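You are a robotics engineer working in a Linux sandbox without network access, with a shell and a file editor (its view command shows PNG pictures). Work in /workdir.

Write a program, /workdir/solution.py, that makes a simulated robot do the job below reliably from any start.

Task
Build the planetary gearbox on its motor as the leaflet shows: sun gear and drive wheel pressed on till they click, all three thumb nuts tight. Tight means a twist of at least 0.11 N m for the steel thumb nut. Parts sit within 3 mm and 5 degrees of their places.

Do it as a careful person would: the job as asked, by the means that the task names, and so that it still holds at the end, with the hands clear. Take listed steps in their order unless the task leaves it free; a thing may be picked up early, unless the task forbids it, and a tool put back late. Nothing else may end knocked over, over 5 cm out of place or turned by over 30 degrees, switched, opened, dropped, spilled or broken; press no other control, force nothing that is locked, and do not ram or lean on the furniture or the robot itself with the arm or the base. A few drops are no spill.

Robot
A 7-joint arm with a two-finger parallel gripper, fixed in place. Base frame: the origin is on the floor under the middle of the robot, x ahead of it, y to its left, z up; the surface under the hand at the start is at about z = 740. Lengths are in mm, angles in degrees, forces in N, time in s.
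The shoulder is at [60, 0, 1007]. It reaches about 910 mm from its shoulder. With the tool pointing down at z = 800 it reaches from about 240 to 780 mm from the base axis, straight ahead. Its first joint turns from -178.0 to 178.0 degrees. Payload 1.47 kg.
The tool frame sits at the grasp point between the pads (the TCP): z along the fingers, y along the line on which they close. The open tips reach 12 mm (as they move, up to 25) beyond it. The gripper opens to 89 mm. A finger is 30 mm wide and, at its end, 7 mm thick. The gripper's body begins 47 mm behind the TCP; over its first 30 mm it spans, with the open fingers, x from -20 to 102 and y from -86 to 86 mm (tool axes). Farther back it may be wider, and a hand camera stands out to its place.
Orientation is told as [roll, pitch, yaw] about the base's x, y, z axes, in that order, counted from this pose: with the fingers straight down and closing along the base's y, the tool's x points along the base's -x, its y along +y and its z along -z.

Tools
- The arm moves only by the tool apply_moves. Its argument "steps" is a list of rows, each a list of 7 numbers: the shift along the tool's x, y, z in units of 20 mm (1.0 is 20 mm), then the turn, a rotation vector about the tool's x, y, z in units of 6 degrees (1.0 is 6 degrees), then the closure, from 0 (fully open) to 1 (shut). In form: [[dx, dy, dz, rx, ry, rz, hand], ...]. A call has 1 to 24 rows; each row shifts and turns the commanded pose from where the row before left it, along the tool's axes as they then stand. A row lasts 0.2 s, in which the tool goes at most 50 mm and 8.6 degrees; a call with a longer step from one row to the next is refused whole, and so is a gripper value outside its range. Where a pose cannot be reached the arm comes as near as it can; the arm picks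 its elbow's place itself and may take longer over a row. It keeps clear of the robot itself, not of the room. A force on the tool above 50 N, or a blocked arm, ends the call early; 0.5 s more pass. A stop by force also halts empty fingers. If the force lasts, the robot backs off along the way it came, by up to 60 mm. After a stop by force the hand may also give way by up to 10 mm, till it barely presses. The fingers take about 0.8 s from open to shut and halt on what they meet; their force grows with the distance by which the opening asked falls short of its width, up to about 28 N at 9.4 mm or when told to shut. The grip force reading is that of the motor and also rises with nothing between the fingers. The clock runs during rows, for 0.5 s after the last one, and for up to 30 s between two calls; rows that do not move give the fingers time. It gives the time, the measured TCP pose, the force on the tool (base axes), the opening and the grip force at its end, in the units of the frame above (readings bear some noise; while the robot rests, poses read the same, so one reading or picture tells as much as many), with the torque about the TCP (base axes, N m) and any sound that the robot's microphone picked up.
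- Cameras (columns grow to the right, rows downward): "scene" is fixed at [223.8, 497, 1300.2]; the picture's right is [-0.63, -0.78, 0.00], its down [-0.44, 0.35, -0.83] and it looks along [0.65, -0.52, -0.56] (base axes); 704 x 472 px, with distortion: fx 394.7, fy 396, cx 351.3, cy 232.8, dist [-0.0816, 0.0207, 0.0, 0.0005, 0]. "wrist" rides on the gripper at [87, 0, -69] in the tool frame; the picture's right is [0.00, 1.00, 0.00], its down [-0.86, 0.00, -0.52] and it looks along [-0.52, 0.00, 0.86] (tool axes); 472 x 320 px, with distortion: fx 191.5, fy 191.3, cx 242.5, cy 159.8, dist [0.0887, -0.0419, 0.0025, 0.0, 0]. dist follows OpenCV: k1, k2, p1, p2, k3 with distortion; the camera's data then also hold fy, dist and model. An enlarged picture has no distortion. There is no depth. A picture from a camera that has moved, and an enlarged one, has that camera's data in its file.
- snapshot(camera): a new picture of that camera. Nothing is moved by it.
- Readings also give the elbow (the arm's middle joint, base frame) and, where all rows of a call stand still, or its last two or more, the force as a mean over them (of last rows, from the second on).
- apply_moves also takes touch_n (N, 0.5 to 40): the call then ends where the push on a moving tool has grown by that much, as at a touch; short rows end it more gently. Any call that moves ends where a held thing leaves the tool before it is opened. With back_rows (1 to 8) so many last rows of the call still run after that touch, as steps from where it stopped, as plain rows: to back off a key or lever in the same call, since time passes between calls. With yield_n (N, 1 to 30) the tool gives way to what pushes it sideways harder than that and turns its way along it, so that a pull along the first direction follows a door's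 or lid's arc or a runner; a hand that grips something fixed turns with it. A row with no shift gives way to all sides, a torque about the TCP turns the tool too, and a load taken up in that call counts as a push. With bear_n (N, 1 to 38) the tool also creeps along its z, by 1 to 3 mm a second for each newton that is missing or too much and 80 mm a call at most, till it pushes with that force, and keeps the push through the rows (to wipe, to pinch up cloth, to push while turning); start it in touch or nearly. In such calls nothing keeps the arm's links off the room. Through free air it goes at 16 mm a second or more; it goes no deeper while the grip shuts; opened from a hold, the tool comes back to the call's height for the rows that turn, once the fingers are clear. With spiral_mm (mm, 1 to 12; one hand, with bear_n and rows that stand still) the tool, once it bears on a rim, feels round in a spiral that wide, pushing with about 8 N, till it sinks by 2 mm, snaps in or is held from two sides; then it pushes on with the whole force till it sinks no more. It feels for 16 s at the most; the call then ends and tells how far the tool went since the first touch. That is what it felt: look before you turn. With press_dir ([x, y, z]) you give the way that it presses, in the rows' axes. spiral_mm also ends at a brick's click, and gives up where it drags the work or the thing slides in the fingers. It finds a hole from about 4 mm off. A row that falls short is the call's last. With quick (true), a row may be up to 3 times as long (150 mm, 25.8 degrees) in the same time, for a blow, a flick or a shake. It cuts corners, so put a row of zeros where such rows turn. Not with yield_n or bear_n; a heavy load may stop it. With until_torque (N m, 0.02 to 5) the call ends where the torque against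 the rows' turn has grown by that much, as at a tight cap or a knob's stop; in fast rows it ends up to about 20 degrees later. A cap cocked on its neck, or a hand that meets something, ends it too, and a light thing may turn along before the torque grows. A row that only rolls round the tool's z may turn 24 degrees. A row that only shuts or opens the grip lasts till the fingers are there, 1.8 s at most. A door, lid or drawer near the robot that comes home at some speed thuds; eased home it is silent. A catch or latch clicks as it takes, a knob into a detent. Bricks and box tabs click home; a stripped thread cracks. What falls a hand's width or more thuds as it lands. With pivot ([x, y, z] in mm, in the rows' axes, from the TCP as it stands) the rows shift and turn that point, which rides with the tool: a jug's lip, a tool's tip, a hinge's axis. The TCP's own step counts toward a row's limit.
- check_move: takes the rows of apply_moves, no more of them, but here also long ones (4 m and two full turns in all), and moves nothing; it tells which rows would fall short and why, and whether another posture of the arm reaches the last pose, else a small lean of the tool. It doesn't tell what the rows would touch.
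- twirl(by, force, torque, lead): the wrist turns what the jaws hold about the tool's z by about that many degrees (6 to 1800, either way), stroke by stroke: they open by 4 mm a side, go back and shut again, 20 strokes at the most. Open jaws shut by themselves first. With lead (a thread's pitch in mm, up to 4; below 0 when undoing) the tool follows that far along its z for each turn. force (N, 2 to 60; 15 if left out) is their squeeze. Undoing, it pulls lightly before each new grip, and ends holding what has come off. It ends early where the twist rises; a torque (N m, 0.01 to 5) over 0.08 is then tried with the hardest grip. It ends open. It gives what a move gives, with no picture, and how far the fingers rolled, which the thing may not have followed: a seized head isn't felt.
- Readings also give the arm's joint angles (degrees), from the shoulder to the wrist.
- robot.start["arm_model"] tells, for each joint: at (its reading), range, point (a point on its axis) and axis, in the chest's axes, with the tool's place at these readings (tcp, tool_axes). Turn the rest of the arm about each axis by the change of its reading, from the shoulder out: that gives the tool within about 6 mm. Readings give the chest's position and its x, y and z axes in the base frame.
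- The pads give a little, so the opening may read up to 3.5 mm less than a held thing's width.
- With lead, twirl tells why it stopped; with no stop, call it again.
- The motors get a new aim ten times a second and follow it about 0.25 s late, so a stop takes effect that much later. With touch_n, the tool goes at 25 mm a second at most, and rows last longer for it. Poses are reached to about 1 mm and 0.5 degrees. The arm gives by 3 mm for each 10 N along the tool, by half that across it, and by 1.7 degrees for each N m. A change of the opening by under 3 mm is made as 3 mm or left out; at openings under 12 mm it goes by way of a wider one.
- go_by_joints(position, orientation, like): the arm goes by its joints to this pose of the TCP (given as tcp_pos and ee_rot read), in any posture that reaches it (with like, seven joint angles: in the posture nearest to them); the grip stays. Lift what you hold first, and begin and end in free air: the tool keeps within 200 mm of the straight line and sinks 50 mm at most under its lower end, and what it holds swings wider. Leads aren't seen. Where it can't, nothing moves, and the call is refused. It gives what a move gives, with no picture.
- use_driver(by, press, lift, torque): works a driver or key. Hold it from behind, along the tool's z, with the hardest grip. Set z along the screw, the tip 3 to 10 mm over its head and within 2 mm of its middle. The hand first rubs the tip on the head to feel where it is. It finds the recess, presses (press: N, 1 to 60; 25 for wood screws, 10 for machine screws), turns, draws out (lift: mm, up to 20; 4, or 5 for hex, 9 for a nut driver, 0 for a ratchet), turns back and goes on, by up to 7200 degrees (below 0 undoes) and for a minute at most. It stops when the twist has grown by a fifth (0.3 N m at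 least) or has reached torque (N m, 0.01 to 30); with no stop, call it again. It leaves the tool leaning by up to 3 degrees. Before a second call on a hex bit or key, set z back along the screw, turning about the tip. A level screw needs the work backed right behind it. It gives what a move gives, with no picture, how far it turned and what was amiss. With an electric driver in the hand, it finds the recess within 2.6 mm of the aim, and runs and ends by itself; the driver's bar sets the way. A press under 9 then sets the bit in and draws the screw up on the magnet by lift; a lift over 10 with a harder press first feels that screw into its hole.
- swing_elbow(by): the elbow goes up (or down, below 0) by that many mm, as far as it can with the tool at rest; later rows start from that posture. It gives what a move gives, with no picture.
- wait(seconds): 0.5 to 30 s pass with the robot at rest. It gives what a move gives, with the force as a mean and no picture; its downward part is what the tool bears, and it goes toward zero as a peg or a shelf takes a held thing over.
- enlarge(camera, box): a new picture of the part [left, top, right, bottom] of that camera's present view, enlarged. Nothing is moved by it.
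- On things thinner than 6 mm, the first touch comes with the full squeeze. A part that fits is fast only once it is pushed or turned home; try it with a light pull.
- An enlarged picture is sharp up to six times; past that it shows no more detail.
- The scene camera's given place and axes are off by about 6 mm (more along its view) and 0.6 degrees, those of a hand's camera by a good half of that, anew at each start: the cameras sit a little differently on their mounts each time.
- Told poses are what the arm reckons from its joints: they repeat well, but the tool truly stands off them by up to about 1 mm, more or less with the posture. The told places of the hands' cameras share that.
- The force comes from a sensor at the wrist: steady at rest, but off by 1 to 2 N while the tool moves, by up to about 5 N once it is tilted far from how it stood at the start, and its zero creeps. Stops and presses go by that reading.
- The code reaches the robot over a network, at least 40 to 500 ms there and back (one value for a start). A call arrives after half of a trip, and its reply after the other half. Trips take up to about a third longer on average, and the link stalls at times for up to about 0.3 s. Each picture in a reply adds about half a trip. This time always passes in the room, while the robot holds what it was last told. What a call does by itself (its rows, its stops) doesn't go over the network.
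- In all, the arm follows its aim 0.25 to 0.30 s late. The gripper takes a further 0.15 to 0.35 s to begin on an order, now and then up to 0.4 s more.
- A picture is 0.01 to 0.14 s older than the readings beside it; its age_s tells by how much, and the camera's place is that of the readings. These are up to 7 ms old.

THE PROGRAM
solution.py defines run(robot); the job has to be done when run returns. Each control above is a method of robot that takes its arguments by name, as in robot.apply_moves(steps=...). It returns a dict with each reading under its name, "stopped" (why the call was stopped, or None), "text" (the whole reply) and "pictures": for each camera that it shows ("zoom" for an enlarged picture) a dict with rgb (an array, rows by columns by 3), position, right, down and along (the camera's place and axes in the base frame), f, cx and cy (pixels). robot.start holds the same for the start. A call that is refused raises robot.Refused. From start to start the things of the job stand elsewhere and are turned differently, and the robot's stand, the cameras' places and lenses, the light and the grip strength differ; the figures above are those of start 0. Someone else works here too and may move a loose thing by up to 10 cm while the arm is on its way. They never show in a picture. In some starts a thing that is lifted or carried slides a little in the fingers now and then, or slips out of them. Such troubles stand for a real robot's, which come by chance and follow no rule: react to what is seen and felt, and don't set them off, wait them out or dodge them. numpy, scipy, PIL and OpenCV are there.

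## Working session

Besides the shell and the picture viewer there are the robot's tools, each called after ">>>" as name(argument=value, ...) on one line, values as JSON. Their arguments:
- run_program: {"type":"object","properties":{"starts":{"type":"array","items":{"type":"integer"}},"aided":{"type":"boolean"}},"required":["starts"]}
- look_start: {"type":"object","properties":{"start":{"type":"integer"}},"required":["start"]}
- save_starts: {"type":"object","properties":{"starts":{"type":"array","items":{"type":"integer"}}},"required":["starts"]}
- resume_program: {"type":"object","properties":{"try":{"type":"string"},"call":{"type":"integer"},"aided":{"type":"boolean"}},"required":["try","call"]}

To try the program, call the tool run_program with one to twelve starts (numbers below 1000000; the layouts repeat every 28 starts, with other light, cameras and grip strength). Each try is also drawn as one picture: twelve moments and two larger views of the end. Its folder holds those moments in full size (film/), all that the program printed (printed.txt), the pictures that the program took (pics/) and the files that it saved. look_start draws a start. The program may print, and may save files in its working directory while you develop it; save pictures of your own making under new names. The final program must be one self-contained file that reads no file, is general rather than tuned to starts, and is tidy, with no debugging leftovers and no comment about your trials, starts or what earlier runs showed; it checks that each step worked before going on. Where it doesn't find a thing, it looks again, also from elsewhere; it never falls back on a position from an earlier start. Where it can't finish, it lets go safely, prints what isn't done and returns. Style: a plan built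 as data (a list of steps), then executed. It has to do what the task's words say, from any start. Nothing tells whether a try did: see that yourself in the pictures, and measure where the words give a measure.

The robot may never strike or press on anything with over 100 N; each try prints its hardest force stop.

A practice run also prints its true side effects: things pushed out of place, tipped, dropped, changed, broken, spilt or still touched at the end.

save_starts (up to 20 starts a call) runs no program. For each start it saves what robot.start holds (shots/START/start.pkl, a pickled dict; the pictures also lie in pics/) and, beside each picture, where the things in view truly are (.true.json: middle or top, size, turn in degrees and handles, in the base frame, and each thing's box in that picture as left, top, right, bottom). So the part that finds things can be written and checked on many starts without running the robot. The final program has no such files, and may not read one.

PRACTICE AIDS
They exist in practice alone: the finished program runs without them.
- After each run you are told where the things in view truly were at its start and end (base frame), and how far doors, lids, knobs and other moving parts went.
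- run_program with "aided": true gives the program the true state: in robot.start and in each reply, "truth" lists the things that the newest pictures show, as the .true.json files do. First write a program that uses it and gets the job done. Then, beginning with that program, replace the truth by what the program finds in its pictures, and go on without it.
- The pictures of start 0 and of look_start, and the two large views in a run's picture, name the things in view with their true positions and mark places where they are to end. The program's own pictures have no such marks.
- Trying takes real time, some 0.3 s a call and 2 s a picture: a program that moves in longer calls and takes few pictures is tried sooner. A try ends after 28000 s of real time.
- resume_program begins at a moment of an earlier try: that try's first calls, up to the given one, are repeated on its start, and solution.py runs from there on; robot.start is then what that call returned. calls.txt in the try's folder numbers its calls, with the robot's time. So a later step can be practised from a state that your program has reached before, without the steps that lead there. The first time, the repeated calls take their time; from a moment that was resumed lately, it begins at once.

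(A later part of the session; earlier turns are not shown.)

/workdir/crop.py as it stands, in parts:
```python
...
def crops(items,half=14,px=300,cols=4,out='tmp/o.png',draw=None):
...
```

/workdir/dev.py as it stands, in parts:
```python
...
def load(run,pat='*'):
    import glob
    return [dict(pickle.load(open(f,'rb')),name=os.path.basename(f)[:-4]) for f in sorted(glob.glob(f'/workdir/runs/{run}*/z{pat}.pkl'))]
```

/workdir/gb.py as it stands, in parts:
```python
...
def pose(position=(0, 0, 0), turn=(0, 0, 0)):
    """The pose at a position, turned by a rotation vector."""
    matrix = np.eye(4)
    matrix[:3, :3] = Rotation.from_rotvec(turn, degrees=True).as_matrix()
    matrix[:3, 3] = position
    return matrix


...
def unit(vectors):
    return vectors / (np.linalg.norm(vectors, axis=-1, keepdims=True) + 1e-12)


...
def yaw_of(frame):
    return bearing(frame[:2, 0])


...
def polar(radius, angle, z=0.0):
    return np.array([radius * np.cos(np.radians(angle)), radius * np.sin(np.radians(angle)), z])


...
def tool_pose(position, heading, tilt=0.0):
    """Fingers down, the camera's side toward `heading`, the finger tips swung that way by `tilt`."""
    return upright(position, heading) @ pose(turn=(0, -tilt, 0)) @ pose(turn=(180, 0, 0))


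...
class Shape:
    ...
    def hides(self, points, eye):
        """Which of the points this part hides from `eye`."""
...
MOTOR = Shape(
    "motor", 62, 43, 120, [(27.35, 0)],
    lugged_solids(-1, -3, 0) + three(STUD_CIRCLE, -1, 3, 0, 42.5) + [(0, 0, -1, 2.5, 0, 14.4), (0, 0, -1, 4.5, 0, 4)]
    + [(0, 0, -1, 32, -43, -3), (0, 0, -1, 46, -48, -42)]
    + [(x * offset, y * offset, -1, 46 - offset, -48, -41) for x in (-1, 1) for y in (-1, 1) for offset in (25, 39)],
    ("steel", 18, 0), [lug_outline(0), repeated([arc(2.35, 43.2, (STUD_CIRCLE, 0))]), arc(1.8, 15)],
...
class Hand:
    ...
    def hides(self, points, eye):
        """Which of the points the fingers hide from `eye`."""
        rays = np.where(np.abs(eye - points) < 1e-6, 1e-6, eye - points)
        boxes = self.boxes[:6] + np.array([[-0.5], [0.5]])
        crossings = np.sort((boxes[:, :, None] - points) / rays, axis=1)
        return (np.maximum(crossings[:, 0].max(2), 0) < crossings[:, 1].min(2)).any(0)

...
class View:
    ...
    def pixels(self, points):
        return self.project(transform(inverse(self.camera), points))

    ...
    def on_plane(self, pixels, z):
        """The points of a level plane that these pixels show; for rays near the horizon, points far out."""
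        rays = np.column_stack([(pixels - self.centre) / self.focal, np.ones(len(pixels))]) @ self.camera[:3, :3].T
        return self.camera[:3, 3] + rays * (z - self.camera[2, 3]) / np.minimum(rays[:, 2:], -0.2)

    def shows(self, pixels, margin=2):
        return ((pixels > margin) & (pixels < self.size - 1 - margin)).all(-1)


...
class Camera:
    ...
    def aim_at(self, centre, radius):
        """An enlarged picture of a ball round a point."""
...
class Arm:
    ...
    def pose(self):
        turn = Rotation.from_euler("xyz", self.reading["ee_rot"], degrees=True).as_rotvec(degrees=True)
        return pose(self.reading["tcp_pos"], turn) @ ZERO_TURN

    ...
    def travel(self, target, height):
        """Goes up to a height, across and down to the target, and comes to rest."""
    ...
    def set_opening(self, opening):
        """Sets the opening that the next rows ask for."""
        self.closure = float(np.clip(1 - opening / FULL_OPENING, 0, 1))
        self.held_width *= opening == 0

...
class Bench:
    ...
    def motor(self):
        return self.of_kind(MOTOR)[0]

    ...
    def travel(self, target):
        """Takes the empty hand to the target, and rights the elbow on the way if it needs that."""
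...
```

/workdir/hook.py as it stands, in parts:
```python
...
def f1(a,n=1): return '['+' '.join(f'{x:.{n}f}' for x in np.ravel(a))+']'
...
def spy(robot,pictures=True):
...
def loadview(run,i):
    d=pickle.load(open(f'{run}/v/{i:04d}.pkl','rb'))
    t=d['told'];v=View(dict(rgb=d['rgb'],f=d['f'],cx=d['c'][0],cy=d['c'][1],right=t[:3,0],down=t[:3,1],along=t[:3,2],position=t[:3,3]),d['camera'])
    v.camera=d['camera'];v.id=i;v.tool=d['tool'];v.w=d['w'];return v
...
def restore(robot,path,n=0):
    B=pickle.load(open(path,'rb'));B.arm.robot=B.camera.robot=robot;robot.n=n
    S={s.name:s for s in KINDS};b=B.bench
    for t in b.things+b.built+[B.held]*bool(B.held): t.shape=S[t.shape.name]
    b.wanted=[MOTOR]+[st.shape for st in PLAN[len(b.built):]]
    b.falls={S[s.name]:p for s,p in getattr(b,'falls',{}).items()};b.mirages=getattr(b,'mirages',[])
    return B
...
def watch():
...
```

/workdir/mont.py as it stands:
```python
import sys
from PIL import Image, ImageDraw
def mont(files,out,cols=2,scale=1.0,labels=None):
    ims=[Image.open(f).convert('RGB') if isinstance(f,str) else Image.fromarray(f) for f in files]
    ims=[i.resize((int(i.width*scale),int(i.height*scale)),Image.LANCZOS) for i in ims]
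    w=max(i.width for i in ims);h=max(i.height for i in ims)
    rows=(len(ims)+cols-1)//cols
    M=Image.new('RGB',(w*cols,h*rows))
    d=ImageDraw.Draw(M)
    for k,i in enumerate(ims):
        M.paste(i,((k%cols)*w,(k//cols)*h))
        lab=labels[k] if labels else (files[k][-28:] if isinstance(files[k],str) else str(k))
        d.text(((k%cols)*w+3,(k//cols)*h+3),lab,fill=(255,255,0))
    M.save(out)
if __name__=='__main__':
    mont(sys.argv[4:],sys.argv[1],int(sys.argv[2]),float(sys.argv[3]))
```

```bash
cd /workdir; cat dev_run.py; echo ------; cat dev_force.py; echo ------; cat hook.py; echo -----; cat ed.py; echo ----; cat summ.py; echo -----; cat t10.py; echo ----; cat t13.py; echo ---; cat t3.py; echo ---; cat crop.py; echo; cat resume.py
```

```text
import sys; sys.path.insert(0,'/workdir')
import gb,hook,traceback
from gb import *
from hook import say,f1
def run(robot):
    robot=hook.spy(robot);hook.watch()
    B=Builder(robot,PLAN);arm=B.arm;b=B.bench;cam=B.camera
    try:
        B.prepare()
        for t in b.things: say('THING',t.shape.name,f1(t.pose[:3,3]),'%.2f'%t.quality)
        for k,st in enumerate(PLAN):
            hook.checkpoint(B,k);say('STEP',k,st.shape.name)
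            B.perform(st)
        hook.checkpoint(B,13);B.retire()
        print('done')
    except Exception as e:
        print('TROUBLE',repr(e)[:100]);say(traceback.format_exc());hook.evidence(robot)
------
import sys; sys.path.insert(0,'/workdir')
import gb,hook,traceback
from gb import *
from hook import say,f1
def run(robot):
    robot=hook.spy(robot);hook.watch()
    B=Builder(robot,PLAN);arm=B.arm;b=B.bench;cam=B.camera
    rng=np.random.default_rng(int(abs(robot.start['tcp_pos'][0]*100+robot.start['tcp_pos'][1]*7)))
    hook.force_drops(B,list(rng.choice([0,1,2,3,4],2,replace=False))+list(rng.choice([5,6,7,8],1))+list(rng.choice([9,10,11,12],2,replace=False)),rng)
    try:
        B.prepare()
        for t in b.things: say('THING',t.shape.name,f1(t.pose[:3,3]),'%.2f'%t.quality)
        for k,st in enumerate(PLAN):
            hook.checkpoint(B,k);say('STEP',k,st.shape.name)
            B.perform(st)
        hook.checkpoint(B,13);B.retire()
        print('done')
    except Exception as e:
        print('TROUBLE',repr(e)[:100]);say(traceback.format_exc());hook.evidence(robot)
------
"""Dev-only logging around gb."""
import gb, pickle, time, json, numpy as np, cv2, sys, os
from gb import *
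LOG=[];N=[0];T0=time.time()
def f1(a,n=1): return '['+' '.join(f'{x:.{n}f}' for x in np.ravel(a))+']'
STD=('stopped','text','clock','tcp_pos','ee_rot','ft_force','wrist_torque','gripper_width','grasp_force','joint angles','elbow',"joints allow a turn about the tool's z of",'chest position','chest axes','truth','pictures','mean force')
FORCE={'at':None}
class Spy:
    def __init__(s,robot): s.r=robot;s.start=robot.start;s.Refused=robot.Refused;s.n=0;s.truth=None;s.log=open('log.txt','w',buffering=1)
    def __getattr__(s,name):
        def call(**kw):
            s.n+=1
            if name=='apply_moves' and FORCE['at'] is not None:
                for row in kw['steps']:
                    if -3<FORCE['at']<=0: row[6]=FORCE['closure']
                    FORCE['at']-=1
                if FORCE['at']<=-3: FORCE['at']=None
            try: r=getattr(s.r,name)(**kw)
            except s.r.Refused as e: say(f'#{s.n} {name} REFUSED {e}');raise
            if r.get('truth'): s.truth=r['truth']
            if 'tcp_pos' in r:
                k={a:b for a,b in kw.items() if a not in('steps','position','orientation','like')}
                ex={a:b for a,b in r.items() if a not in STD and not a.startswith('stop')}
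                say(f"#{s.n} t{r['clock']:.0f} {name.replace('apply_moves','mv')}{len(kw.get('steps',[])) or ''} {k or ''} P{f1(r['tcp_pos'])} R{f1(r['ee_rot'])} F{f1(r.get('mean force',r['ft_force']))} T{f1(r['wrist_torque'],2)} w{r['gripper_width']} g{r['grasp_force']} J3 {r['joint angles'][2]:.0f} {'STOP '+r['stopped'].replace('the force on the tool changed by as much as was asked','touch').split('; the commanded')[0].replace('stopped in ','') if r['stopped'] else ''} {ex or ''}")
            elif name=='check_move': say(f"#{s.n} check {r['text']}")
            return r
        return call
SPY=[None];RAW={}
def say(*a): print(*a,file=SPY[0].log if SPY[0] else sys.stdout)
def overlay(view,shape,where,blockers=(),k=1,im=None):
    if im is None: im=cv2.resize((view.image**2).round().astype(np.uint8),None,fx=k,fy=k,interpolation=cv2.INTER_CUBIC)
    s=Sight(view,shape,lambda n:inverse(view.camera)@where,list(blockers));m=s.match(None,0.4)
    ok=(np.abs(s.misfit(None,m))<0.15+0.5/m[4])&(m[3]>0.1)
    for u,o in zip(view.pixels(transform(where,m[0])),ok):
        cv2.circle(im,tuple(int(round(((v+.5)*k-.5)*16)) for v in u),9,(0,255,0) if o else (255,0,255),-1,cv2.LINE_AA,4)
    return im
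def spy(robot,pictures=True):
    s=SPY[0]=Spy(robot);os.makedirs('v',exist_ok=True)
    enl=Camera.enlarge
    def enlarge(self,box):
        v=enl(self,box);v.id=s.n;self.last=v
        if pictures: pickle.dump(dict(rgb=(v.image**2).round().astype(np.uint8),told=v.told,camera=v.camera,f=v.focal,c=v.centre,tool=self.tool_at(v.told),aim=self.arm.aim,w=self.arm.opening),open(f'v/{s.n:04d}.pkl','wb'))
        return v
    Camera.enlarge=enlarge
    fit0=RAW['fit']=gb.fit;search0=gb.search;depth=[0]
    def report(tag,views,shape,r,blockers,guess=None):
        if r is None: say(f'   {tag} {shape.name} v{[v.id for v in views]} none');return
        say(f'   {tag} {shape.name} v{[v.id for v in views]} {f1(r.pose[:3,3],2)} yaw {yaw_of(r.pose):.1f} lean {lean_of(r.pose):.0f} q {r.quality:.2f} n {r.extent:.0f}'+('' if guess is None else f' d{f1(r.pose[:3,3]-guess[:3,3],2)} {wrap(yaw_of(r.pose)-yaw_of(guess)):.1f}'))
        LOG.append(dict(tag=tag,ids=[v.id for v in views],shape=shape.name,pose=r.pose,q=r.quality,blockers=[(b.name if isinstance(b,Shape) else b.opening,w) for b,w in blockers]))
        pickle.dump(LOG,open('fits.pkl','wb'))
    def fit(view,shape,guess,blockers=(),*a,**k):
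        r=fit0(view,shape,guess,blockers,*a,**k)
        if not depth[0]: report('fit',[view],shape,r,blockers,guess)
        return r
    def search(view,shape,position,reach,blockers=(),*a,**k):
        depth[0]+=1
        try: r=search0(view,shape,position,reach,blockers,*a,**k)
        finally: depth[0]-=1
        report('search',[view],shape,r,blockers);return r
    gb.fit=fit;gb.search=search
    return s
def loadview(run,i):
    d=pickle.load(open(f'{run}/v/{i:04d}.pkl','rb'))
    t=d['told'];v=View(dict(rgb=d['rgb'],f=d['f'],cx=d['c'][0],cy=d['c'][1],right=t[:3,0],down=t[:3,1],along=t[:3,2],position=t[:3,3]),d['camera'])
    v.camera=d['camera'];v.id=i;v.tool=d['tool'];v.w=d['w'];return v
def layout(start):
    th={}
    for s in (start%28,):
        for c in['scene','wrist']:
            for t in json.load(open(f'/workdir/shots/{s}/pics/000_{c}.true.json'))['things']: th[(t['name'],tuple(t['centre']))]=t
    return list(th.values())

def checkpoint(B,k):
    r=B.arm.robot;B.arm.robot=B.camera.robot=None
    for t in B.bench.things+B.bench.built: t.view=None
    last=getattr(B.camera,'last',None);B.camera.last=None
    if B.held: B.held.view=None
    rd=B.arm.reading;B.arm.reading={a:b for a,b in rd.items() if a!='pictures'};B.camera.lens=dict(B.camera.lens)
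    pickle.dump(B,open(f'ck_{k}.pkl','wb'));B.arm.robot=B.camera.robot=r
    say(f'=== CHECKPOINT {k} after call {r.n}')
def restore(robot,path,n=0):
    B=pickle.load(open(path,'rb'));B.arm.robot=B.camera.robot=robot;robot.n=n
    S={s.name:s for s in KINDS};b=B.bench
    for t in b.things+b.built+[B.held]*bool(B.held): t.shape=S[t.shape.name]
    b.wanted=[MOTOR]+[st.shape for st in PLAN[len(b.built):]]
    b.falls={S[s.name]:p for s,p in getattr(b,'falls',{}).items()};b.mirages=getattr(b,'mirages',[])
    return B
def evidence(robot,name=None,cams=('scene','wrist')):
    for c in cams:
        r=robot.snapshot(camera=c)
        say('TRUTH',c,[(t['name'],t['centre'],t['yaw'],t['tilt']) for t in r.get('truth',[]) if (name is None or t['name'].endswith(name))])
def truth_near(shape,mid):
    tr=[t for t in (SPY[0].truth or []) if t['name'].endswith(shape.name) and np.linalg.norm(np.array(t['centre'])-mid)<40]
    return min(tr,key=lambda t:np.linalg.norm(np.array(t['centre'])-mid),default=None)
def wrapm(cls,name,after=None,before=None):
    f=getattr(cls,name)
    def g(self,*a,**k):
        if before: before(self,*a,**k)
        r=f(self,*a,**k)
        if after: after(self,r,*a,**k)
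        return r
    setattr(cls,name,g)
def both(*a): say(*a);print(*a)
def watch():
    def held(self,q,standing=None):
        h=self.held;mid=h.shape.middle(self.arm.pose@h.pose);t=truth_near(h.shape,mid)
        say('GRIP' if standing else 'HELD',h.shape.name,f1(h.pose[:3,3],2),'q %.2f'%q,*(('true',f1(np.array(t['centre'])-mid),'tilt',t['tilt']) if t else ()))
    wrapm(Builder,'look_at_held',held)
    def drop(self,step):
        u=self.arm.pose;say('DROP',step.shape.name,'from motor %.0f z %.0f'%(apart(u,self.bench.motor.pose),u[2,3]-740));evidence(self.arm.robot,step.shape.name,('scene',))
        m=self.bench.motor.pose[:3,3];known=[t.middle for t in self.bench.things+self.bench.built if t.shape is step.shape]
        t=[t for t in SPY[0].truth or [] if t['name'].endswith(step.shape.name) and all(np.linalg.norm(np.array(t['centre'])-k)>5 for k in known)]
        both('DROP',step.shape.name,[(f1(np.array(x['centre'])-(*m[:2],740),0),x['tilt']) for x in t])
    wrapm(Builder,'after_drop',before=drop)
    wrapm(Builder,'lower',lambda s,r,step,seat:say('GAP',step.shape.name,'%.2f'%r))
    wrapm(Builder,'push',lambda s,r,step,seat,force=0:say('PUSH',step.shape.name,force,'%.2f'%r,s.arm.clicked))
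    wrapm(Builder,'has_slid',lambda s,r:r and both('SLID',s.held.shape.name))
    wrapm(Builder,'take_back',before=lambda s,step,w:both('TAKEBACK',step.shape.name))
    wrapm(Builder,'shows_home',lambda s,r,step,seat:say('SHOWS',step.shape.name,r))
    wrapm(Builder,'take',lambda s,r,part,g:r or both('MISSED',part.shape.name))
    def conf(s,r,part,place):
        t=truth_near(part.shape,part.middle)
        say('CONFIRM',part.shape.name,r,part in s.bench.things,f1(part.middle),'lean %.0f to %.0f'%(lean_of(part.pose),bearing(part.pose[:2,2])),*(('true',t['centre'],t['tilt'],t['yaw']) if t else ()))
    wrapm(Builder,'confirm',conf)
    wrapm(Builder,'choose_grasp',lambda s,g,step,part:both('NOGRASP',part.shape.name,f1(part.middle-s.bench.motor.pose[:3,3],0),round(lean_of(part.pose))) if not g else say('GRASP',part.shape.name,g.direct,'tilt %.0f swing %.0f wrist %.0f'%(tilt_of(part.pose@g.holding),g.swing,s.arm.wrist_turn(part.pose@g.holding))))
    def down(s,r,swing=0):
        if swing: both('TURNED',s.bench.things[-1].shape.name,'%.0f'%swing)
    wrapm(Builder,'set_down',down)

def force_drops(B,steps,rng,radii=(25,110)):
    """Opens the fingers on the way to the motor, once in each of these steps."""
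    todo=set(steps);put=Builder.put_in;go=Arm.go;armed=[False]
    def put_in(self,step,wary):
        k=[i for i,s in enumerate(PLAN) if s is step][0]
        armed[0]=k in todo;todo.discard(k);return put(self,step,wary)
    def go2(self,path):
        if armed[0]:
            armed[0]=False;r0=rng.uniform(*radii);d=[apart(p@B.held.pose,B.bench.motor.pose) for p in path]
            k=next((i for i,x in enumerate(d) if x<r0),int(np.argmin(d)))
            FORCE.update(at=k,closure=max(0,1-(self.opening+9)/89));both('FORCE',B.held.shape.name,'r %.0f'%d[k])
        return go(self,path)
    Builder.put_in=put_in;Arm.go=go2
-----
def sub(path,old,new,count=1):
    path='/workdir/'+path
    s=open(path).read()
    assert old in s,(path,old)
    open(path,'w').write(s.replace(old,new,count))
def between(path,a,b,new):
    path='/workdir/'+path
    s=open(path).read();i=s.index(a);j=s.index(b,i) if b else len(s)
    open(path,'w').write(s[:i]+new+s[j:])
----
import sys,re,glob
for d in sorted(glob.glob(f'/workdir/runs/{sys.argv[1]}_*')):
    L=open(d+'/log.txt').read().split('\n');out=[];cur=''
    for l in L:
        w=l.split()
        if not w: continue
        if w[0]=='STEP': out.append(cur);cur=w[1]+':'
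        elif w[0]=='GRASP' and 'False' in l: cur+=' relay'
        elif w[0]=='GRIP': cur+=' q'+re.search(r'q (\S+)',l).group(1).lstrip('0')
        elif w[0]=='HELD' and 'q ' in l: cur+='/'+re.search(r'q (\S+)',l).group(1).lstrip('0')
        elif w[0]=='GAP': cur+=' g%.1f'%float(w[-1])
        elif w[0]=='PUSH': cur+=' p%.1f%s'%(float(w[-2]),'c'*(w[-1]=='True'))
        elif w[0]=='SHOWS': cur+=' S' if w[-1]=='True' else ' s-'
        elif w[0] in('DROP','SLID','MISSED','TAKEBACK','TURNED'): cur+=' '+w[0]
        elif w[0]=='CONFIRM' and 'False' in l: cur+=' conf-'
        elif 'spiral' in l: cur+=' SPIRAL'
        elif 'until_torque' in l and 'STOP' in l and "0.07" not in l.split('}')[0]: cur+=' T'+re.search(r' T\[\S+ \S+ (\S+)\]',l).group(1)
    print(d[-9:],' | '.join(out[1:]+[cur]))
-----
import sys,time
from hook import *
from mont import mont
run='runs/017_start153'
T=[(88,NUT,(629,-148)),(91,NUT,(629,-148)),(102,NUT,(622,-135)),(133,NUT,(632,-136)),(137,NUT,(632,-136)),(139,NUT,(632,-136)),(158,NUT,(555,-139)),(197,PLANET,(612,307)),(199,PLANET,(612,307)),(209,PLANET,(601,272)),(211,PLANET,(601,272)),(220,PLANET,(601,272)),(222,PLANET,(601,272)),(233,PLANET,(601,272)),(244,PLANET,(601,272)),(253,PLANET,(560,145)),(192,PLANET,(570,192)),(83,NUT,(724,-112)),(84,NUT,(706,-58))]
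ims=[];lab=[]
for i,sh,p in T:
    v=loadview(run,i);t0=time.time()
    r=search(v,sh,(p[0]+2,p[1]-3,740.2),12,[(Hand(v.w),v.tool)],fallen=True)
    print(i,sh.name,f1(r.middle-(*p,748)),'lean %.0f to %.0f q %.2f s %.0f  %.1fs'%(lean_of(r.pose),bearing(r.pose[:2,2]),r.quality,r.extent,time.time()-t0))
    ims.append(overlay(v,sh,r.pose,k=1));lab.append(f'{i} {r.quality:.2f}')
sel=[int(a) for a in sys.argv[1:]]
if sel: mont([im for im,t in zip(ims,T) if t[0] in sel],'tmp/o.png',cols=3,labels=[l for l,t in zip(lab,T) if t[0] in sel])
----
# feasibility of grasps for parts that lie against the motor's foot or on it
import pickle,time,sys
from hook import *
class R: pass
rng=np.random.default_rng(int(sys.argv[1]));ledge=len(sys.argv)>2
r=R();r.start=pickle.load(open('shots/0/start.pkl','rb'))
for k,lean in ((0,0),(1,0),(1,90),(3,0),(3,90),(3,110),(3,180),(5,0),(6,0),(6,118),(7,0),(8,0),(10,0),(10,70),(10,180),(12,0),(12,90)):
    st=PLAN[k];sh=st.shape;out=[]
    if ledge and sh.radius>12: continue
    for n in range(8):
        B=Builder(r,PLAN);b=B.bench;mot=[(597,101),(697,-50)][n%2]
        b.things=[Found(MOTOR,upright((*mot,787.8)))]
        for s in PLAN[:k]: b.built.append(Found(s.shape,B.seat_of(s)))
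        side=[180,90,-90,0][n//2];d=46+sh.radius+rng.uniform(0.5,4)+2*(lean%180>0)
        if ledge: d=rng.uniform(33,42)
        pl=np.array([*mot,740+6*ledge])+polar(d,side)+polar(rng.uniform(-35,35),side+90)
        p=Found(sh,sh.laid(upright(yaw=rng.uniform(0,360))@pose(turn=(0,lean,0)),pl));b.things.append(p)
        g=B.choose_grasp(st,p)
        out.append('--' if not g else ('D' if g.direct else 'S' if g.swing else 'R')+'%d'%round(tilt_of(p.pose@g.holding)))
    print(sh.name[:8],lean,'near',*out[:2],'| sides',*out[2:6],'| far',*out[6:],flush=True)
---
import sys,pickle,numpy as np
from hook import *
from mont import mont
run=sys.argv[1]; k=float(sys.argv[2]); ids=[int(a) for a in sys.argv[3:]]
F=pickle.load(open(run+'/fits.pkl','rb'));S={s.name:s for s in KINDS}
ims=[];lab=[]
for i in ids:
    fs=[f for f in F if f['ids']==[abs(i)]]
    v=loadview(run,abs(i))
    if fs and i>0:
        f=max(fs,key=lambda f:f['q'])
        bl=[(S[b] if isinstance(b,str) else Hand(b),w) for b,w in f['blockers']]
        ims.append(overlay(v,S.get(f['shape']) or getattr(gb,'GEARS'),f['pose'],bl,k=k));lab.append(f"{i} {f['shape']} {f['q']:.2f}")
    else:
        ims.append(cv2.resize((v.image**2).astype(np.uint8),None,fx=k,fy=k,interpolation=cv2.INTER_CUBIC));lab.append(str(i))
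mont(ims,'tmp/o.png',cols=3 if k<1.3 else 2,labels=lab)
---
from hook import *
from mont import mont
def crops(items,half=14,px=300,cols=4,out='tmp/o.png',draw=None):
    ims=[];lab=[]
    for run,i,p in items:
        v=loadview('runs/'+run,i);c=v.pixels(np.array([p],float))[0];s=v.focal/np.linalg.norm(v.camera[:3,3]-p)
        k=px/2/(half*s);M=np.array([[k,0,px/2-k*c[0]],[0,k,px/2-k*c[1]]])
        im=cv2.warpAffine((v.image**2).astype(np.uint8),M,(px,px),flags=cv2.INTER_CUBIC)
        if draw: draw(v,im,lambda P:v.pixels(np.asarray(P,float))@M[:,:2].T+M[:,2],(run,i,p))
        ims.append(im);lab.append(f'{run[-3:]} {i}')
    mont(ims,out,cols=cols,labels=lab)

import sys
run,k=sys.argv[1],int(sys.argv[2]);last=int(sys.argv[3]) if len(sys.argv)>3 else 13
n=[int(l.split()[-1]) for l in open(f'/workdir/runs/{run}/log.txt') if l.startswith(f'=== CHECKPOINT {k} ')][0]
s=open('/workdir/dev_run.py').read()
s=s.replace("B=Builder(robot,PLAN)",f"B=hook.restore(robot,'/workdir/runs/{run}/ck_{k}.pkl',{n})").replace("B.prepare()","pass").replace("enumerate(PLAN)",f"list(enumerate(PLAN))[{k}:{last}]")
open('/workdir/solution.py','w').write(s);print(run,n)
```

```bash
cd /workdir; ls runs | tail -30; ls runs/021_start181 | head; cat shots/0/pics/*.true.json | head -60; ls shots/0 shots/0/pics
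```

```text
016_start159
016_start160
016_start161
016_start162
016_start163
016_start164
017_start153
018_start165
018_start166
019_start165
020_start167
020_start168
020_start169
020_start170
020_start171
020_start172
020_start173
020_start174
020_start175
020_start176
020_start177
020_start178
021_start179
021_start180
021_start181
021_start182
021_start184
021_start185
021_start186
021_start187
calls.txt
ck_0.pkl
ck_1.pkl
ck_2.pkl
ck_3.pkl
ck_4.pkl
film
film.png
fits.pkl
log.txt
{"time_s": 0.0, "things": [{"name": "planet carrier", "centre": [519.0, 34.0, 754.0], "size": [39.0, 39.0, 27.0], "yaw": 100.0, "tilt": 0, "foot_top_z": [740.0, 767.0], "box": [431, 313, 453, 337]}, {"name": "planet gear", "centre": [629.0, 332.0, 749.0], "size": [17.0, 17.0, 18.0], "yaw": -78.0, "tilt": 0, "foot_top_z": [740.0, 758.0], "box": [271, 366, 281, 379]}, {"name": "planet gear", "centre": [476.0, 116.0, 749.0], "size": [17.0, 17.0, 18.0], "yaw": 72.0, "tilt": 0, "foot_top_z": [740.0, 758.0], "box": [425, 357, 436, 371]}, {"name": "planet gear", "centre": [561.0, 357.0, 749.0], "size": [17.0, 17.0, 18.0], "yaw": 106.0, "tilt": 0, "foot_top_z": [740.0, 758.0], "box": [278, 403, 290, 417]}, {"name": "ring gear", "centre": [596.0, -66.0, 754.0], "size": [75.0, 70.0, 29.0], "yaw": 119.0, "tilt": 0, "foot_top_z": [740.0, 769.0], "box": [427, 262, 464, 294]}, {"name": "output carrier", "centre": [369.0, -157.0, 758.0], "size": [39.0, 39.0, 36.0], "yaw": 166.0, "tilt": 0, "foot_top_z": [740.0, 776.0], "box": [554, 311, 577, 334]}, {"name": "gearbox cover", "centre": [428.0, -29.0, 747.0], "size": [75.0, 70.0, 14.0], "yaw": 62.0, "tilt": 0, "foot_top_z": [740.0, 754.0], "box": [476, 323, 516, 357]}, {"name": "output bearing", "centre": [422.0, 150.0, 743.0], "size": [22.0, 22.0, 7.0], "yaw":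 154.0, "tilt": 0, "foot_top_z": [740.0, 747.0], "box": [434, 390, 449, 405]}, {"name": "sun gear", "centre": [708.0, 19.0, 745.0], "size": [17.0, 17.0, 10.0], "yaw": 3.0, "tilt": 0, "foot_top_z": [740.0, 750.0], "box": [378, 271, 385, 278]}, {"name": "steel thumb nut", "centre": [540.0, 211.0, 748.0], "size": [17.0, 17.0, 16.0], "yaw": -110.0, "tilt": 0, "foot_top_z": [740.0, 756.0], "box": [359, 362, 370, 375]}, {"name": "steel thumb nut", "centre": [557.0, 272.0, 748.0], "size": [17.0, 17.0, 16.0], "yaw": -137.0, "tilt": 0, "foot_top_z": [740.0, 756.0], "box": [324, 375, 336, 387]}, {"name": "steel thumb nut", "centre": [715.0, 70.0, 748.0], "size": [17.0, 17.0, 16.0], "yaw": -172.0, "tilt": 0, "foot_top_z": [740.0, 756.0], "box": [357, 276, 365, 286]}, {"name": "filament drive wheel", "centre": [756.0, -68.0, 749.0], "size": [20.0, 20.0, 17.0], "yaw": 127.0, "tilt": 0, "foot_top_z": [740.0, 757.0], "box": [390, 243, 399, 254]}, {"name": "motor strap", "centre": [557.0, -355.0, 744.0], "size": [34.0, 78.0, 8.0], "yaw": -95.0, "tilt": 0, "foot_top_z": [740.0, 748.0], "box": [516, 234, 548, 254]}, {"name": "shaft coupler", "centre": [642.0, -335.0, 752.0], "size": [19.0, 19.0, 25.0], "yaw": 90.0, "tilt": 0, "foot_top_z": [740.0, 765.0], "box": [494, 222, 504, 235]}, {"name": "lift motor", "centre": [542.0, -435.0, 770.0], "size": [42.0, 42.0, 60.0], "yaw": -84.0, "tilt": 0, "foot_top_z": [740.0, 800.0], "box": [542, 216, 567, 241]}]}{"time_s": 0.0, "things": [{"name": "planet carrier", "centre": [519.0, 34.0, 754.0], "size": [39.0, 39.0, 27.0], "yaw": 100.0, "tilt": 0, "foot_top_z": [740.0, 767.0], "box": [333, 133, 359, 154]}, {"name": "planet gear", "centre": [629.0, 332.0, 749.0], "size": [17.0, 17.0, 18.0], "yaw": -78.0, "tilt": 0, "foot_top_z": [740.0, 758.0], "box":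 [463, 183, 476, 193]}, {"name": "planet gear", "centre": [476.0, 116.0, 749.0], "size": [17.0, 17.0, 18.0], "yaw": 72.0, "tilt": 0, "foot_top_z": [740.0, 758.0], "box": [390, 117, 406, 127]}, {"name": "planet gear", "centre": [561.0, 357.0, 749.0], "size": [17.0, 17.0, 18.0], "yaw": 106.0, "tilt": 0, "foot_top_z": [740.0, 758.0], "box": [491, 157, 505, 168]}, {"name": "ring gear", "centre": [596.0, -66.0, 754.0], "size": [75.0, 70.0, 29.0], "yaw": 119.0, "tilt": 0, "foot_top_z": [740.0, 769.0], "box": [278, 161, 314, 197]}, {"name": "output carrier", "centre": [369.0, -157.0, 758.0], "size": [39.0, 39.0, 36.0], "yaw": 166.0, "tilt": 0, "foot_top_z": [740.0, 776.0], "box": [238, 46, 263, 74]}, {"name": "gearbox cover", "centre": [428.0, -29.0, 747.0], "size": [75.0, 70.0, 14.0], "yaw": 62.0, "tilt": 0, "foot_top_z": [740.0, 754.0], "box": [295, 78, 339, 121]}, {"name": "output bearing", "centre": [422.0, 150.0, 743.0], "size": [22.0, 22.0, 7.0], "yaw": 154.0, "tilt": 0, "foot_top_z": [740.0, 747.0], "box": [422, 85, 439, 99]}, {"name": "sun gear", "centre": [708.0, 19.0, 745.0], "size": [17.0, 17.0, 10.0], "yaw": 3.0, "tilt": 0, "foot_top_z": [740.0, 750.0]}, {"name": "steel thumb nut", "centre": [540.0, 211.0, 748.0], "size": [17.0, 17.0, 16.0], "yaw": -110.0, "tilt": 0, "foot_top_z": [740.0, 756.0], "box": [428, 148, 443, 159]}, {"name": "steel thumb nut", "centre": [557.0, 272.0, 748.0], "size": [17.0, 17.0, 16.0], "yaw": -137.0, "tilt": 0, "foot_top_z": [740.0, 756.0], "box": [454, 156, 469, 166]}, {"name": "steel thumb nut", "centre": [715.0, 70.0, 748.0], "size": [17.0, 17.0, 16.0], "yaw": -172.0, "tilt": 0, "foot_top_z": [740.0, 756.0]}, {"name": "filament drive wheel", "centre": [756.0, -68.0, 749.0], "size": [20.0, 20.0, 17.0], "yaw": 127.0, "tilt": 0, "foot_top_z":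 [740.0, 757.0], "box": [278, 219, 286, 230]}, {"name": "motor strap", "centre": [557.0, -355.0, 744.0], "size": [34.0, 78.0, 8.0], "yaw": -95.0, "tilt": 0, "foot_top_z": [740.0, 748.0], "box": [144, 143, 167, 176]}, {"name": "shaft coupler", "centre": [642.0, -335.0, 752.0], "size": [19.0, 19.0, 25.0], "yaw": 90.0, "tilt": 0, "foot_top_z": [740.0, 765.0], "box": [167, 186, 178, 200]}, {"name": "lift motor", "centre": [542.0, -435.0, 770.0], "size": [42.0, 42.0, 60.0], "yaw": -84.0, "tilt": 0, "foot_top_z": [740.0, 800.0], "box": [90, 144, 129, 172]}]}shots/0:
pics
start.pkl

shots/0/pics:
000_scene.json
000_scene.png
000_scene.true.json
000_wrist.json
000_wrist.png
000_wrist.true.json
```

```bash
cd /workdir; cp gb.py solution.py; cp -r src tmp/src_v3; grep -n "DROP\|FORCE\|NOGRASP\|TRUTH" runs/021_start181/log.txt | cut -c1-260 | head -20; grep -n "search motor\|fit motor" runs/021_start181/log.txt | head -12 | cut -c1-200
```

```text
134:FORCE planet gear r 51
136:DROP planet gear from motor 10 z 137
137:TRUTH scene [('planet gear', [634.0, 325.0, 749.0], -127.0, 0), ('planet gear', [507.0, 141.0, 749.0], 76.0, 0), ('planet gear', [535.0, 125.0, 749.0], 101.0, 90)]
138:DROP planet gear [('[-113 26 9]', 90)]
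182:FORCE planet gear r 54
184:DROP planet gear from motor 13 z 136
185:TRUTH scene [('planet gear', [662.0, 100.0, 801.0], -165.0, 0), ('planet gear', [616.0, 120.0, 754.0], 5.0, 0), ('planet gear', [535.0, 126.0, 748.0], 105.0, 90)]
186:DROP planet gear [('[-32 21 14]', 0)]
474:TRUTH scene [('planet carrier', [647.0, 101.0, 802.0], 150.0, 0), ('planet gear', [662.0, 100.0, 801.0], -167.0, 0), ('planet gear', [616.0, 120.0, 754.0], 5.0, 0), ('planet gear', [640.0, 114.0, 801.0], 76.0, 0), ('ring gear', [549.0, -58.0, 754.0], -144.
475:TRUTH wrist [('planet carrier', [647.0, 101.0, 802.0], 150.0, 0), ('planet gear', [662.0, 100.0, 801.0], -167.0, 0), ('planet gear', [616.0, 120.0, 754.0], 5.0, 0), ('planet gear', [640.0, 114.0, 801.0], 76.0, 0), ('ring gear', [549.0, -58.0, 754.0], -144.
3:   search motor v[9] [647.34 94.49 789.40] yaw 119.8 lean 0 q 0.67 n 240
33:   search motor v[39] [648.19 96.87 787.36] yaw -0.1 lean 0 q 0.80 n 236
34:   fit motor v[39] [648.18 96.88 787.35] yaw -0.0 lean 0 q 0.78 n 237 d[-0.01 0.01 -0.01] 0.1
36:   search motor v[41] [643.14 100.56 787.65] yaw -0.2 lean 0 q 0.68 n 350
37:   fit motor v[41] [643.13 100.53 787.70] yaw -0.1 lean 0 q 0.71 n 350 d[-0.01 -0.04 0.06] 0.0
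40:   search motor v[44] [649.52 103.52 787.06] yaw -0.2 lean 0 q 0.71 n 346
41:   fit motor v[44] [649.48 103.61 787.15] yaw -0.2 lean 0 q 0.71 n 347 d[-0.04 0.08 0.09] 0.0
43:   search motor v[46] [648.12 96.50 786.27] yaw -0.1 lean 0 q 0.78 n 348
44:   fit motor v[46] [648.11 96.47 786.24] yaw -0.1 lean 0 q 0.78 n 348 d[-0.01 -0.03 -0.03] 0.0
76:   fit motor v[58] [647.60 99.21 788.03] yaw -0.4 lean 0 q 0.76 n 233 d[0.01 0.14 0.00] 0.0
109:   fit motor v[81] [647.43 99.19 788.02] yaw -0.4 lean 0 q 0.83 n 253 d[-0.16 0.11 -0.00] -0.0
```

```bash
cd /workdir; sed -n 184,215p runs/021_start181/log.txt | cut -c1-200; python3 - <<'E'
from hook import *
from mont import mont
run='runs/021_start181'
import glob
# list of views that show the motor at an oblique angle
m=np.array([647.5,99.2,760])
for f in sorted(glob.glob(run+'/v/*.pkl'))[:400]:
    i=int(f[-8:-4]);v=loadview(run,i)
    px=v.pixels(m[None]);d=v.camera[:3,3]-m
    if v.shows(px,60)[0] and np.hypot(*d[:2])>0.9*d[2]: print(i,f1(d,0),f1(px,0),'%.1f px/mm'%(v.focal/np.linalg.norm(d)))
E
```

```text
DROP planet gear from motor 13 z 136
TRUTH scene [('planet gear', [662.0, 100.0, 801.0], -165.0, 0), ('planet gear', [616.0, 120.0, 754.0], 5.0, 0), ('planet gear', [535.0, 126.0, 748.0], 105.0, 90)]
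DROP planet gear [('[-32 21 14]', 0)]
#141 t288 mv2  P[641.9 111.0 876.0] R[0.0 0.6 137.0] F[-0.1 0.1 0.0] T[0.01 -0.01 0.01] w16.1 g0.0 J3 -4  
#142 t290 mv5  P[641.6 111.6 920.4] R[0.0 0.6 137.0] F[-0.2 0.1 -0.2] T[-0.02 -0.02 -0.01] w16.1 g0.0 J3 -4  
#143 t294 mv12  P[593.2 100.8 930.5] R[0.1 14.9 -169.4] F[0.2 -0.4 0.3] T[0.06 0.09 0.02] w88.8 g0.1 J3 2  
   search planet gear v[150] [596.80 52.01 740.63] yaw 18.1 lean 0 q 0.26 n 166
   search planet gear v[151] [733.77 31.70 741.80] yaw 13.0 lean 0 q 0.20 n 160
   search planet gear v[152] [651.10 146.35 748.77] yaw -179.3 lean 90 q 0.22 n 184
   search planet gear v[153] [687.76 122.00 748.77] yaw 89.8 lean 90 q 0.25 n 140
   search planet gear v[154] [569.63 -18.55 751.70] yaw -103.2 lean 110 q 0.23 n 188
   search planet gear v[155] [499.82 213.55 740.22] yaw 10.5 lean 0 q 0.14 n 153
#156 t330 mv8  P[532.6 89.2 1001.2] R[-0.2 0.0 -169.5] F[-0.9 -0.3 0.1] T[0.05 -0.05 0.01] w88.8 g0.1 J3 2  
   search planet gear v[163] [595.75 52.04 738.75] yaw 25.1 lean 0 q 0.23 n 186
   search planet gear v[164] [526.26 121.88 748.77] yaw 105.1 lean 90 q 0.56 n 173
#165 t345 mv9  P[601.1 102.6 1000.8] R[-0.2 30.8 -169.5] F[0.8 -0.9 0.4] T[0.13 0.04 0.09] w88.8 g0.1 J3 2  
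   search planet gear v[172] [596.59 52.38 739.33] yaw 9.9 lean 0 q 0.28 n 185
   search planet gear v[173] [655.70 147.08 748.77] yaw 179.4 lean 90 q 0.27 n 184
   search planet gear v[174] [686.83 118.84 748.77] yaw 89.8 lean 90 q 0.21 n 138
   search planet gear v[175] [538.22 233.61 740.22] yaw 23.2 lean 0 q 0.16 n 162
   search planet gear v[176] [599.04 -60.38 740.22] yaw 31.3 lean 0 q 0.11 n 161
   search planet gear v[177] [863.73 90.03 748.77] yaw 1.0 lean 90 q 0.53 n 218
GRASP planet gear False tilt 12 swing 50 wrist 0
#178 t392 mv11  P[534.5 123.9 817.1] R[-0.2 11.8 -165.1] F[-0.2 -0.4 0.3] T[0.05 -0.01 0.01] w27.1 g0.0 J3 4  
   search planet gear v[179] [526.89 121.88 748.77] yaw 107.5 lean 90 q 0.59 n 166
CONFIRM planet gear True True [535.5 124.6 748.8] lean 90 to 17 true [535.0, 126.0, 748.0] 90 105.0
#180 t408 mv11 {'touch_n': 4} P[534.8 124.2 771.2] R[0.0 12.0 -162.4] F[-0.1 -0.2 0.5] T[0.03 0.02 0.01] w27.1 g0.1 J3 4  
#181 t409 mv2  P[534.8 124.2 771.3] R[0.0 12.0 -162.4] F[0.0 -0.4 0.5] T[0.07 0.04 0.03] w16.8 g20.9 J3 4  
#182 t415 mv21  P[587.2 266.5 810.2] R[0.1 62.1 -152.9] F[1.1 -1.6 1.2] T[0.00 0.19 0.31] w16.8 g21.1 J3 -2  
#183 t420 mv20 {'touch_n': 3} P[587.4 266.5 765.2] R[0.1 62.1 -152.9] F[1.0 -1.7 1.6] T[0.03 0.13 0.33] w16.8 g20.8 J3 -2 STOP row 20: touch 
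#184 t422 mv2  P[587.4 266.5 765.2] R[0.1 62.1 -152.9] F[1.2 -1.6 1.1] T[0.01 0.19 0.32] w26.8 g0.1 J3 -2  
#185 t424 mv5  P[587.1 266.0 809.8] R[0.1 62.1 -152.9] F[1.3 -1.5 0.8] T[0.01 0.16 0.29] w26.8 g0.2 J3 -2  
```

```bash
cd /workdir; python3 - <<'E'
from hook import *
from mont import mont
import glob
m=np.array([647.5,99.2,755])
out=[]
for run in sorted(glob.glob('runs/021_*')):
  B=pickle.load(open(run+'/ck_0.pkl','rb'));m=B.bench.things[0].pose[:3,3]-(0,0,30)
  for f in sorted(glob.glob(run+'/v/*.pkl')):
    i=int(f[-8:-4])
    if i<50: continue
    d=pickle.load(open(f,'rb'));e=d['camera'][:3,3]-m
    if np.hypot(*e[:2])<1.1*e[2]: continue
    v=loadview(run,i)
    px=v.pixels(m[None])
    if v.shows(px,20)[0]: out.append((v.focal/np.linalg.norm(e),run[-12:],i,f1(e,0),f1(px,0),f1(m,1)))
for o in sorted(out,reverse=True)[:15]: print(o)
E
```

```text
(no output)
```

```bash
cd /workdir; grep "CHECKPOINT 0" runs/021_start181/log.txt; cat > solution.py <<'E'
import sys; sys.path.insert(0,'/workdir')
import gb,hook,traceback
from gb import *
from hook import say,f1
def run(robot):
    robot=hook.spy(robot);hook.watch()
    B=hook.restore(robot,'/workdir/runs/021_start181/ck_0.pkl',0);arm=B.arm;b=B.bench;cam=B.camera
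    m=b.motor.pose[:3,3];print(m,yaw_of(b.motor.pose))
    arm.set_opening(89)
    for h,t,back,z in ((0,50,110,35),(40,50,110,35),(0,20,60,60)):
        b.travel(tool_pose(m+polar(-back,h,z),h+(0),t))
        v=cam.aim_at(m-(0,0,25),62);print(v.id,f1(v.camera[:3,3]-m))
E
```

```text
=== CHECKPOINT 0 after call 50
```

>>> resume_program(try="021_start181", call=50, aided=true)

```text
start 181: the program ran to its end; ended at 90 s after 8 calls; force stops 0; side effects: none; picture: runs/022_start181/film.png
truly, at the start (base frame, mm): planet carrier middle [710.0, 188.0, 754.0], turned -152.0 degrees; planet gear middle [634.0, 325.0, 749.0], turned -127.0 degrees; planet gear middle [509.0, 141.0, 749.0], turned 81.0 degrees; planet gear middle [560.0, 145.0, 749.0], turned 142.0 degrees; ring gear middle [549.0, -58.0, 754.0], turned -144.0 degrees; output carrier middle [511.0, -191.0, 758.0], turned -147.0 degrees; gearbox cover middle [735.0, -84.0, 747.0], turned 169.0 degrees; output bearing middle [603.0, -212.0, 743.0], turned 6.0 degrees; sun gear middle [802.0, 188.0, 745.0], turned -110.0 degrees; steel thumb nut middle [597.0, 52.0, 748.0], turned 60.0 degrees; steel thumb nut middle [570.0, 192.0, 748.0], turned 71.0 degrees; steel thumb nut middle [736.0, 32.0, 748.0], turned -153.0 degrees; filament drive wheel middle [662.0, -21.0, 749.0], turned 108.0 degrees
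truly, at the end (base frame, mm): planet carrier middle [710.0, 188.0, 754.0], turned -152.0 degrees; planet gear middle [634.0, 325.0, 749.0], turned -127.0 degrees; planet gear middle [509.0, 141.0, 749.0], turned 81.0 degrees; planet gear middle [560.0, 145.0, 749.0], turned 142.0 degrees; ring gear middle [549.0, -58.0, 754.0], turned -144.0 degrees; output carrier middle [511.0, -191.0, 758.0], turned -147.0 degrees; gearbox cover middle [735.0, -84.0, 747.0], turned 169.0 degrees; output bearing middle [603.0, -212.0, 743.0], turned 6.0 degrees; sun gear middle [802.0, 188.0, 745.0], turned -110.0 degrees; steel thumb nut middle [597.0, 52.0, 748.0], turned 60.0 degrees; steel thumb nut middle [570.0, 192.0, 748.0], turned 71.0 degrees; steel thumb nut middle [736.0, 32.0, 748.0], turned -153.0 degrees; filament drive wheel middle [662.0, -21.0, 749.0], turned 108.0 degrees; leaflet middle [947.0, 86.0, 873.0], turned -94.0 degrees
[647.58246184  99.0750491  788.02486757] -0.4164547694437377
2 [-108.4 4.9 145.1]
4 [-85.7 -65.9 145.6]
8 [-2.5 3.5 154.8]
```

```bash
cd /workdir; python3 t3.py runs/022_start181 1.5 -2 -4 2>&1 | tail -3 || true; python3 - <<'E'
from hook import *
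from mont import mont
ims=[]
for i in (2,4):
    v=loadview('runs/022_start181',i);im=cv2.resize((v.image**2).astype(np.uint8),None,fx=1.6,fy=1.6,interpolation=cv2.INTER_CUBIC);ims.append(im);print(im.shape)
mont(ims,'tmp/o.png',cols=2,labels=['2','4'])
E
```

```text
    F=pickle.load(open(run+'/fits.pkl','rb'));S={s.name:s for s in KINDS}
                  ~~~~^^^^^^^^^^^^^^^^^^^^^^
FileNotFoundError: [Errno 2] No such file or directory: 'runs/022_start181/fits.pkl'
(510, 755, 3)
(510, 755, 3)
```

View /workdir/tmp/o.png

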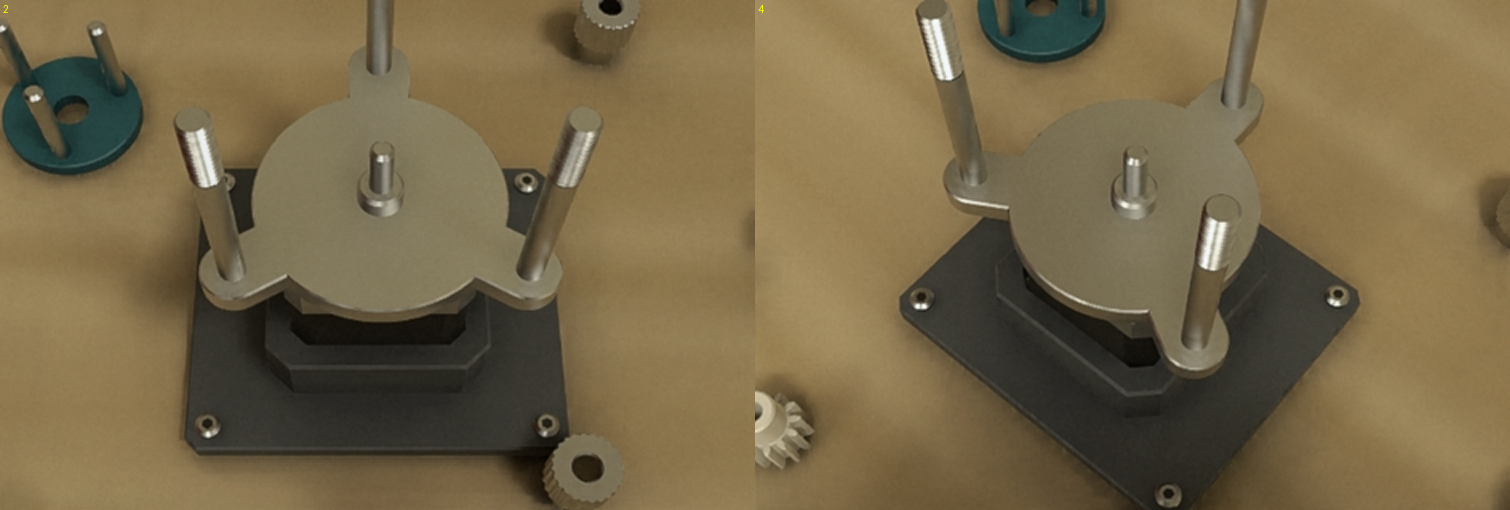

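```bash
cd /workdir; python3 - <<'E'
from hook import *
m=np.array([647.58,99.08,788.02]);run='runs/022_start181'
v2,v4=loadview(run,2),loadview(run,4)
def ray(v,p):
    p=(np.array(p,float)+.5)/1.6-.5
    r=v.camera[:3,:3]@np.array([*((p-v.centre)/v.focal),1]);return v.camera[:3,3],unit(r)
def tri(a,b):
    A=[];B=[]
    for o,r in (ray(v2,a),ray(v4,(b[0]-755,b[1]))):
        P=np.eye(3)-np.outer(r,r);A.append(P);B.append(P@o)
    return np.linalg.lstsq(np.vstack(A),np.concatenate(B),rcond=None)[0]-m
print('screw near left',f1(tri((208,425),(921,297))),'screw near right',f1(tri((547,424),(1168,493))),'far right',f1(tri((526,181),(1337,295))))
print('foot corner',f1(tri((198,452),(901,310))),f1(tri((187,438),(901,293))))
print('collar top',f1(tri((291,369),(997,285))),f1(tri((462,369),(1126,396))),f1(tri((488,343),(1163,397))))
print('collar bottom',f1(tri((293,392),(1002,310))),f1(tri((460,392),(1126,417))))
for name,p,z in (('foot near edge',(380,452),745),('foot left',(192,330),745),('foot right',(559,330),745),('collar near',(380,369),757),('collar r',(487,320),757),('body near',(380,346),757)):
    print(name,f1(v2.on_plane((np.array([p])+.5)/1.6-.5,z)[0]-m))
E
```

```text
screw near left [-37.0 42.6 -43.2] screw near right [-37.3 -41.8 -42.7] far right [35.0 -42.0 -43.7]
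foot corner [-42.8 45.4 -45.9] [-39.6 48.0 -44.3]
collar top [-27.8 21.2 -27.7] [-27.1 -20.0 -32.9] [-21.0 -26.8 -32.7]
collar bottom [-28.0 21.8 -40.8] [-27.9 -20.8 -44.5]
foot near edge [-44.2 -0.1 -43.0]
foot left [-10.5 48.2 -43.0]
foot right [-11.1 -47.0 -43.0]
collar near [-27.4 -0.1 -31.0]
collar r [-14.5 -26.4 -31.0]
body near [-21.3 -0.2 -31.0]
```

```bash
cd /workdir; python3 - <<'E'
from hook import *
from crop import crops
import glob
def best(run,p,after,n=4):
    out=[]
    for f in sorted(glob.glob('runs/'+run+'/v/*.pkl')):
        i=int(f[-8:-4])
        if i<after: continue
        v=loadview('runs/'+run,i);px=v.pixels(np.array([p],float))
        e=v.camera[:3,3]-p
        if v.shows(px,30)[0] and not MOTOR.hides(np.array([p])-M[run],v.camera[:3,3]-M[run])[0]: out.append((round(v.focal/np.linalg.norm(e),1),i))
    return [(run,i,p) for s,i in sorted(out,reverse=True)[:n]]
M={'021_start181':np.array([647.58,99.08,788.02])}
import re
l=[l for l in open('runs/021_start186/log.txt') if l.startswith('DROP') or l.startswith('TRUTH scene')];print(''.join(x[:200]+'\n' for x in l[:6]))
M['021_start186']=pickle.load(open('runs/021_start186/ck_0.pkl','rb')).bench.things[0].pose[:3,3];print(M)
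it=best('021_start181',np.array([616,120,754.]),143)
it+=best('021_start186',M['021_start186']+(-36,13,-38),100)
print(it);crops(it,half=30,px=360)
E
```

```text
DROP sun gear from motor 7 z 128

TRUTH scene [('sun gear', [612.0, -36.0, 750.0], 1.0, 0)]

DROP sun gear [('[-36 13 10]', 0)]

TRUTH scene [('planet carrier', [647.0, -50.0, 802.0], 150.0, 0), ('planet gear', [646.0, 304.0, 749.0], 109.0, 0), ('planet gear', [525.0, -52.0, 749.0], 175.0, 0), ('planet gear', [542.0, 127.0, 749

{'021_start181': array([647.58,  99.08, 788.02]), '021_start186': array([648.09256272, -49.08558415, 788.52486757])}
[('021_start181', 172, array([616., 120., 754.])), ('021_start181', 375, array([616., 120., 754.])), ('021_start181', 467, array([616., 120., 754.])), ('021_start181', 466, array([616., 120., 754.])), ('021_start186', 510, array([612.09256272, -36.08558415, 750.52486757])), ('021_start186', 591, array([612.09256272, -36.08558415, 750.52486757])), ('021_start186', 407, array([612.09256272, -36.08558415, 750.52486757])), ('021_start186', 404, array([612.09256272, -36.08558415, 750.52486757]))]
```

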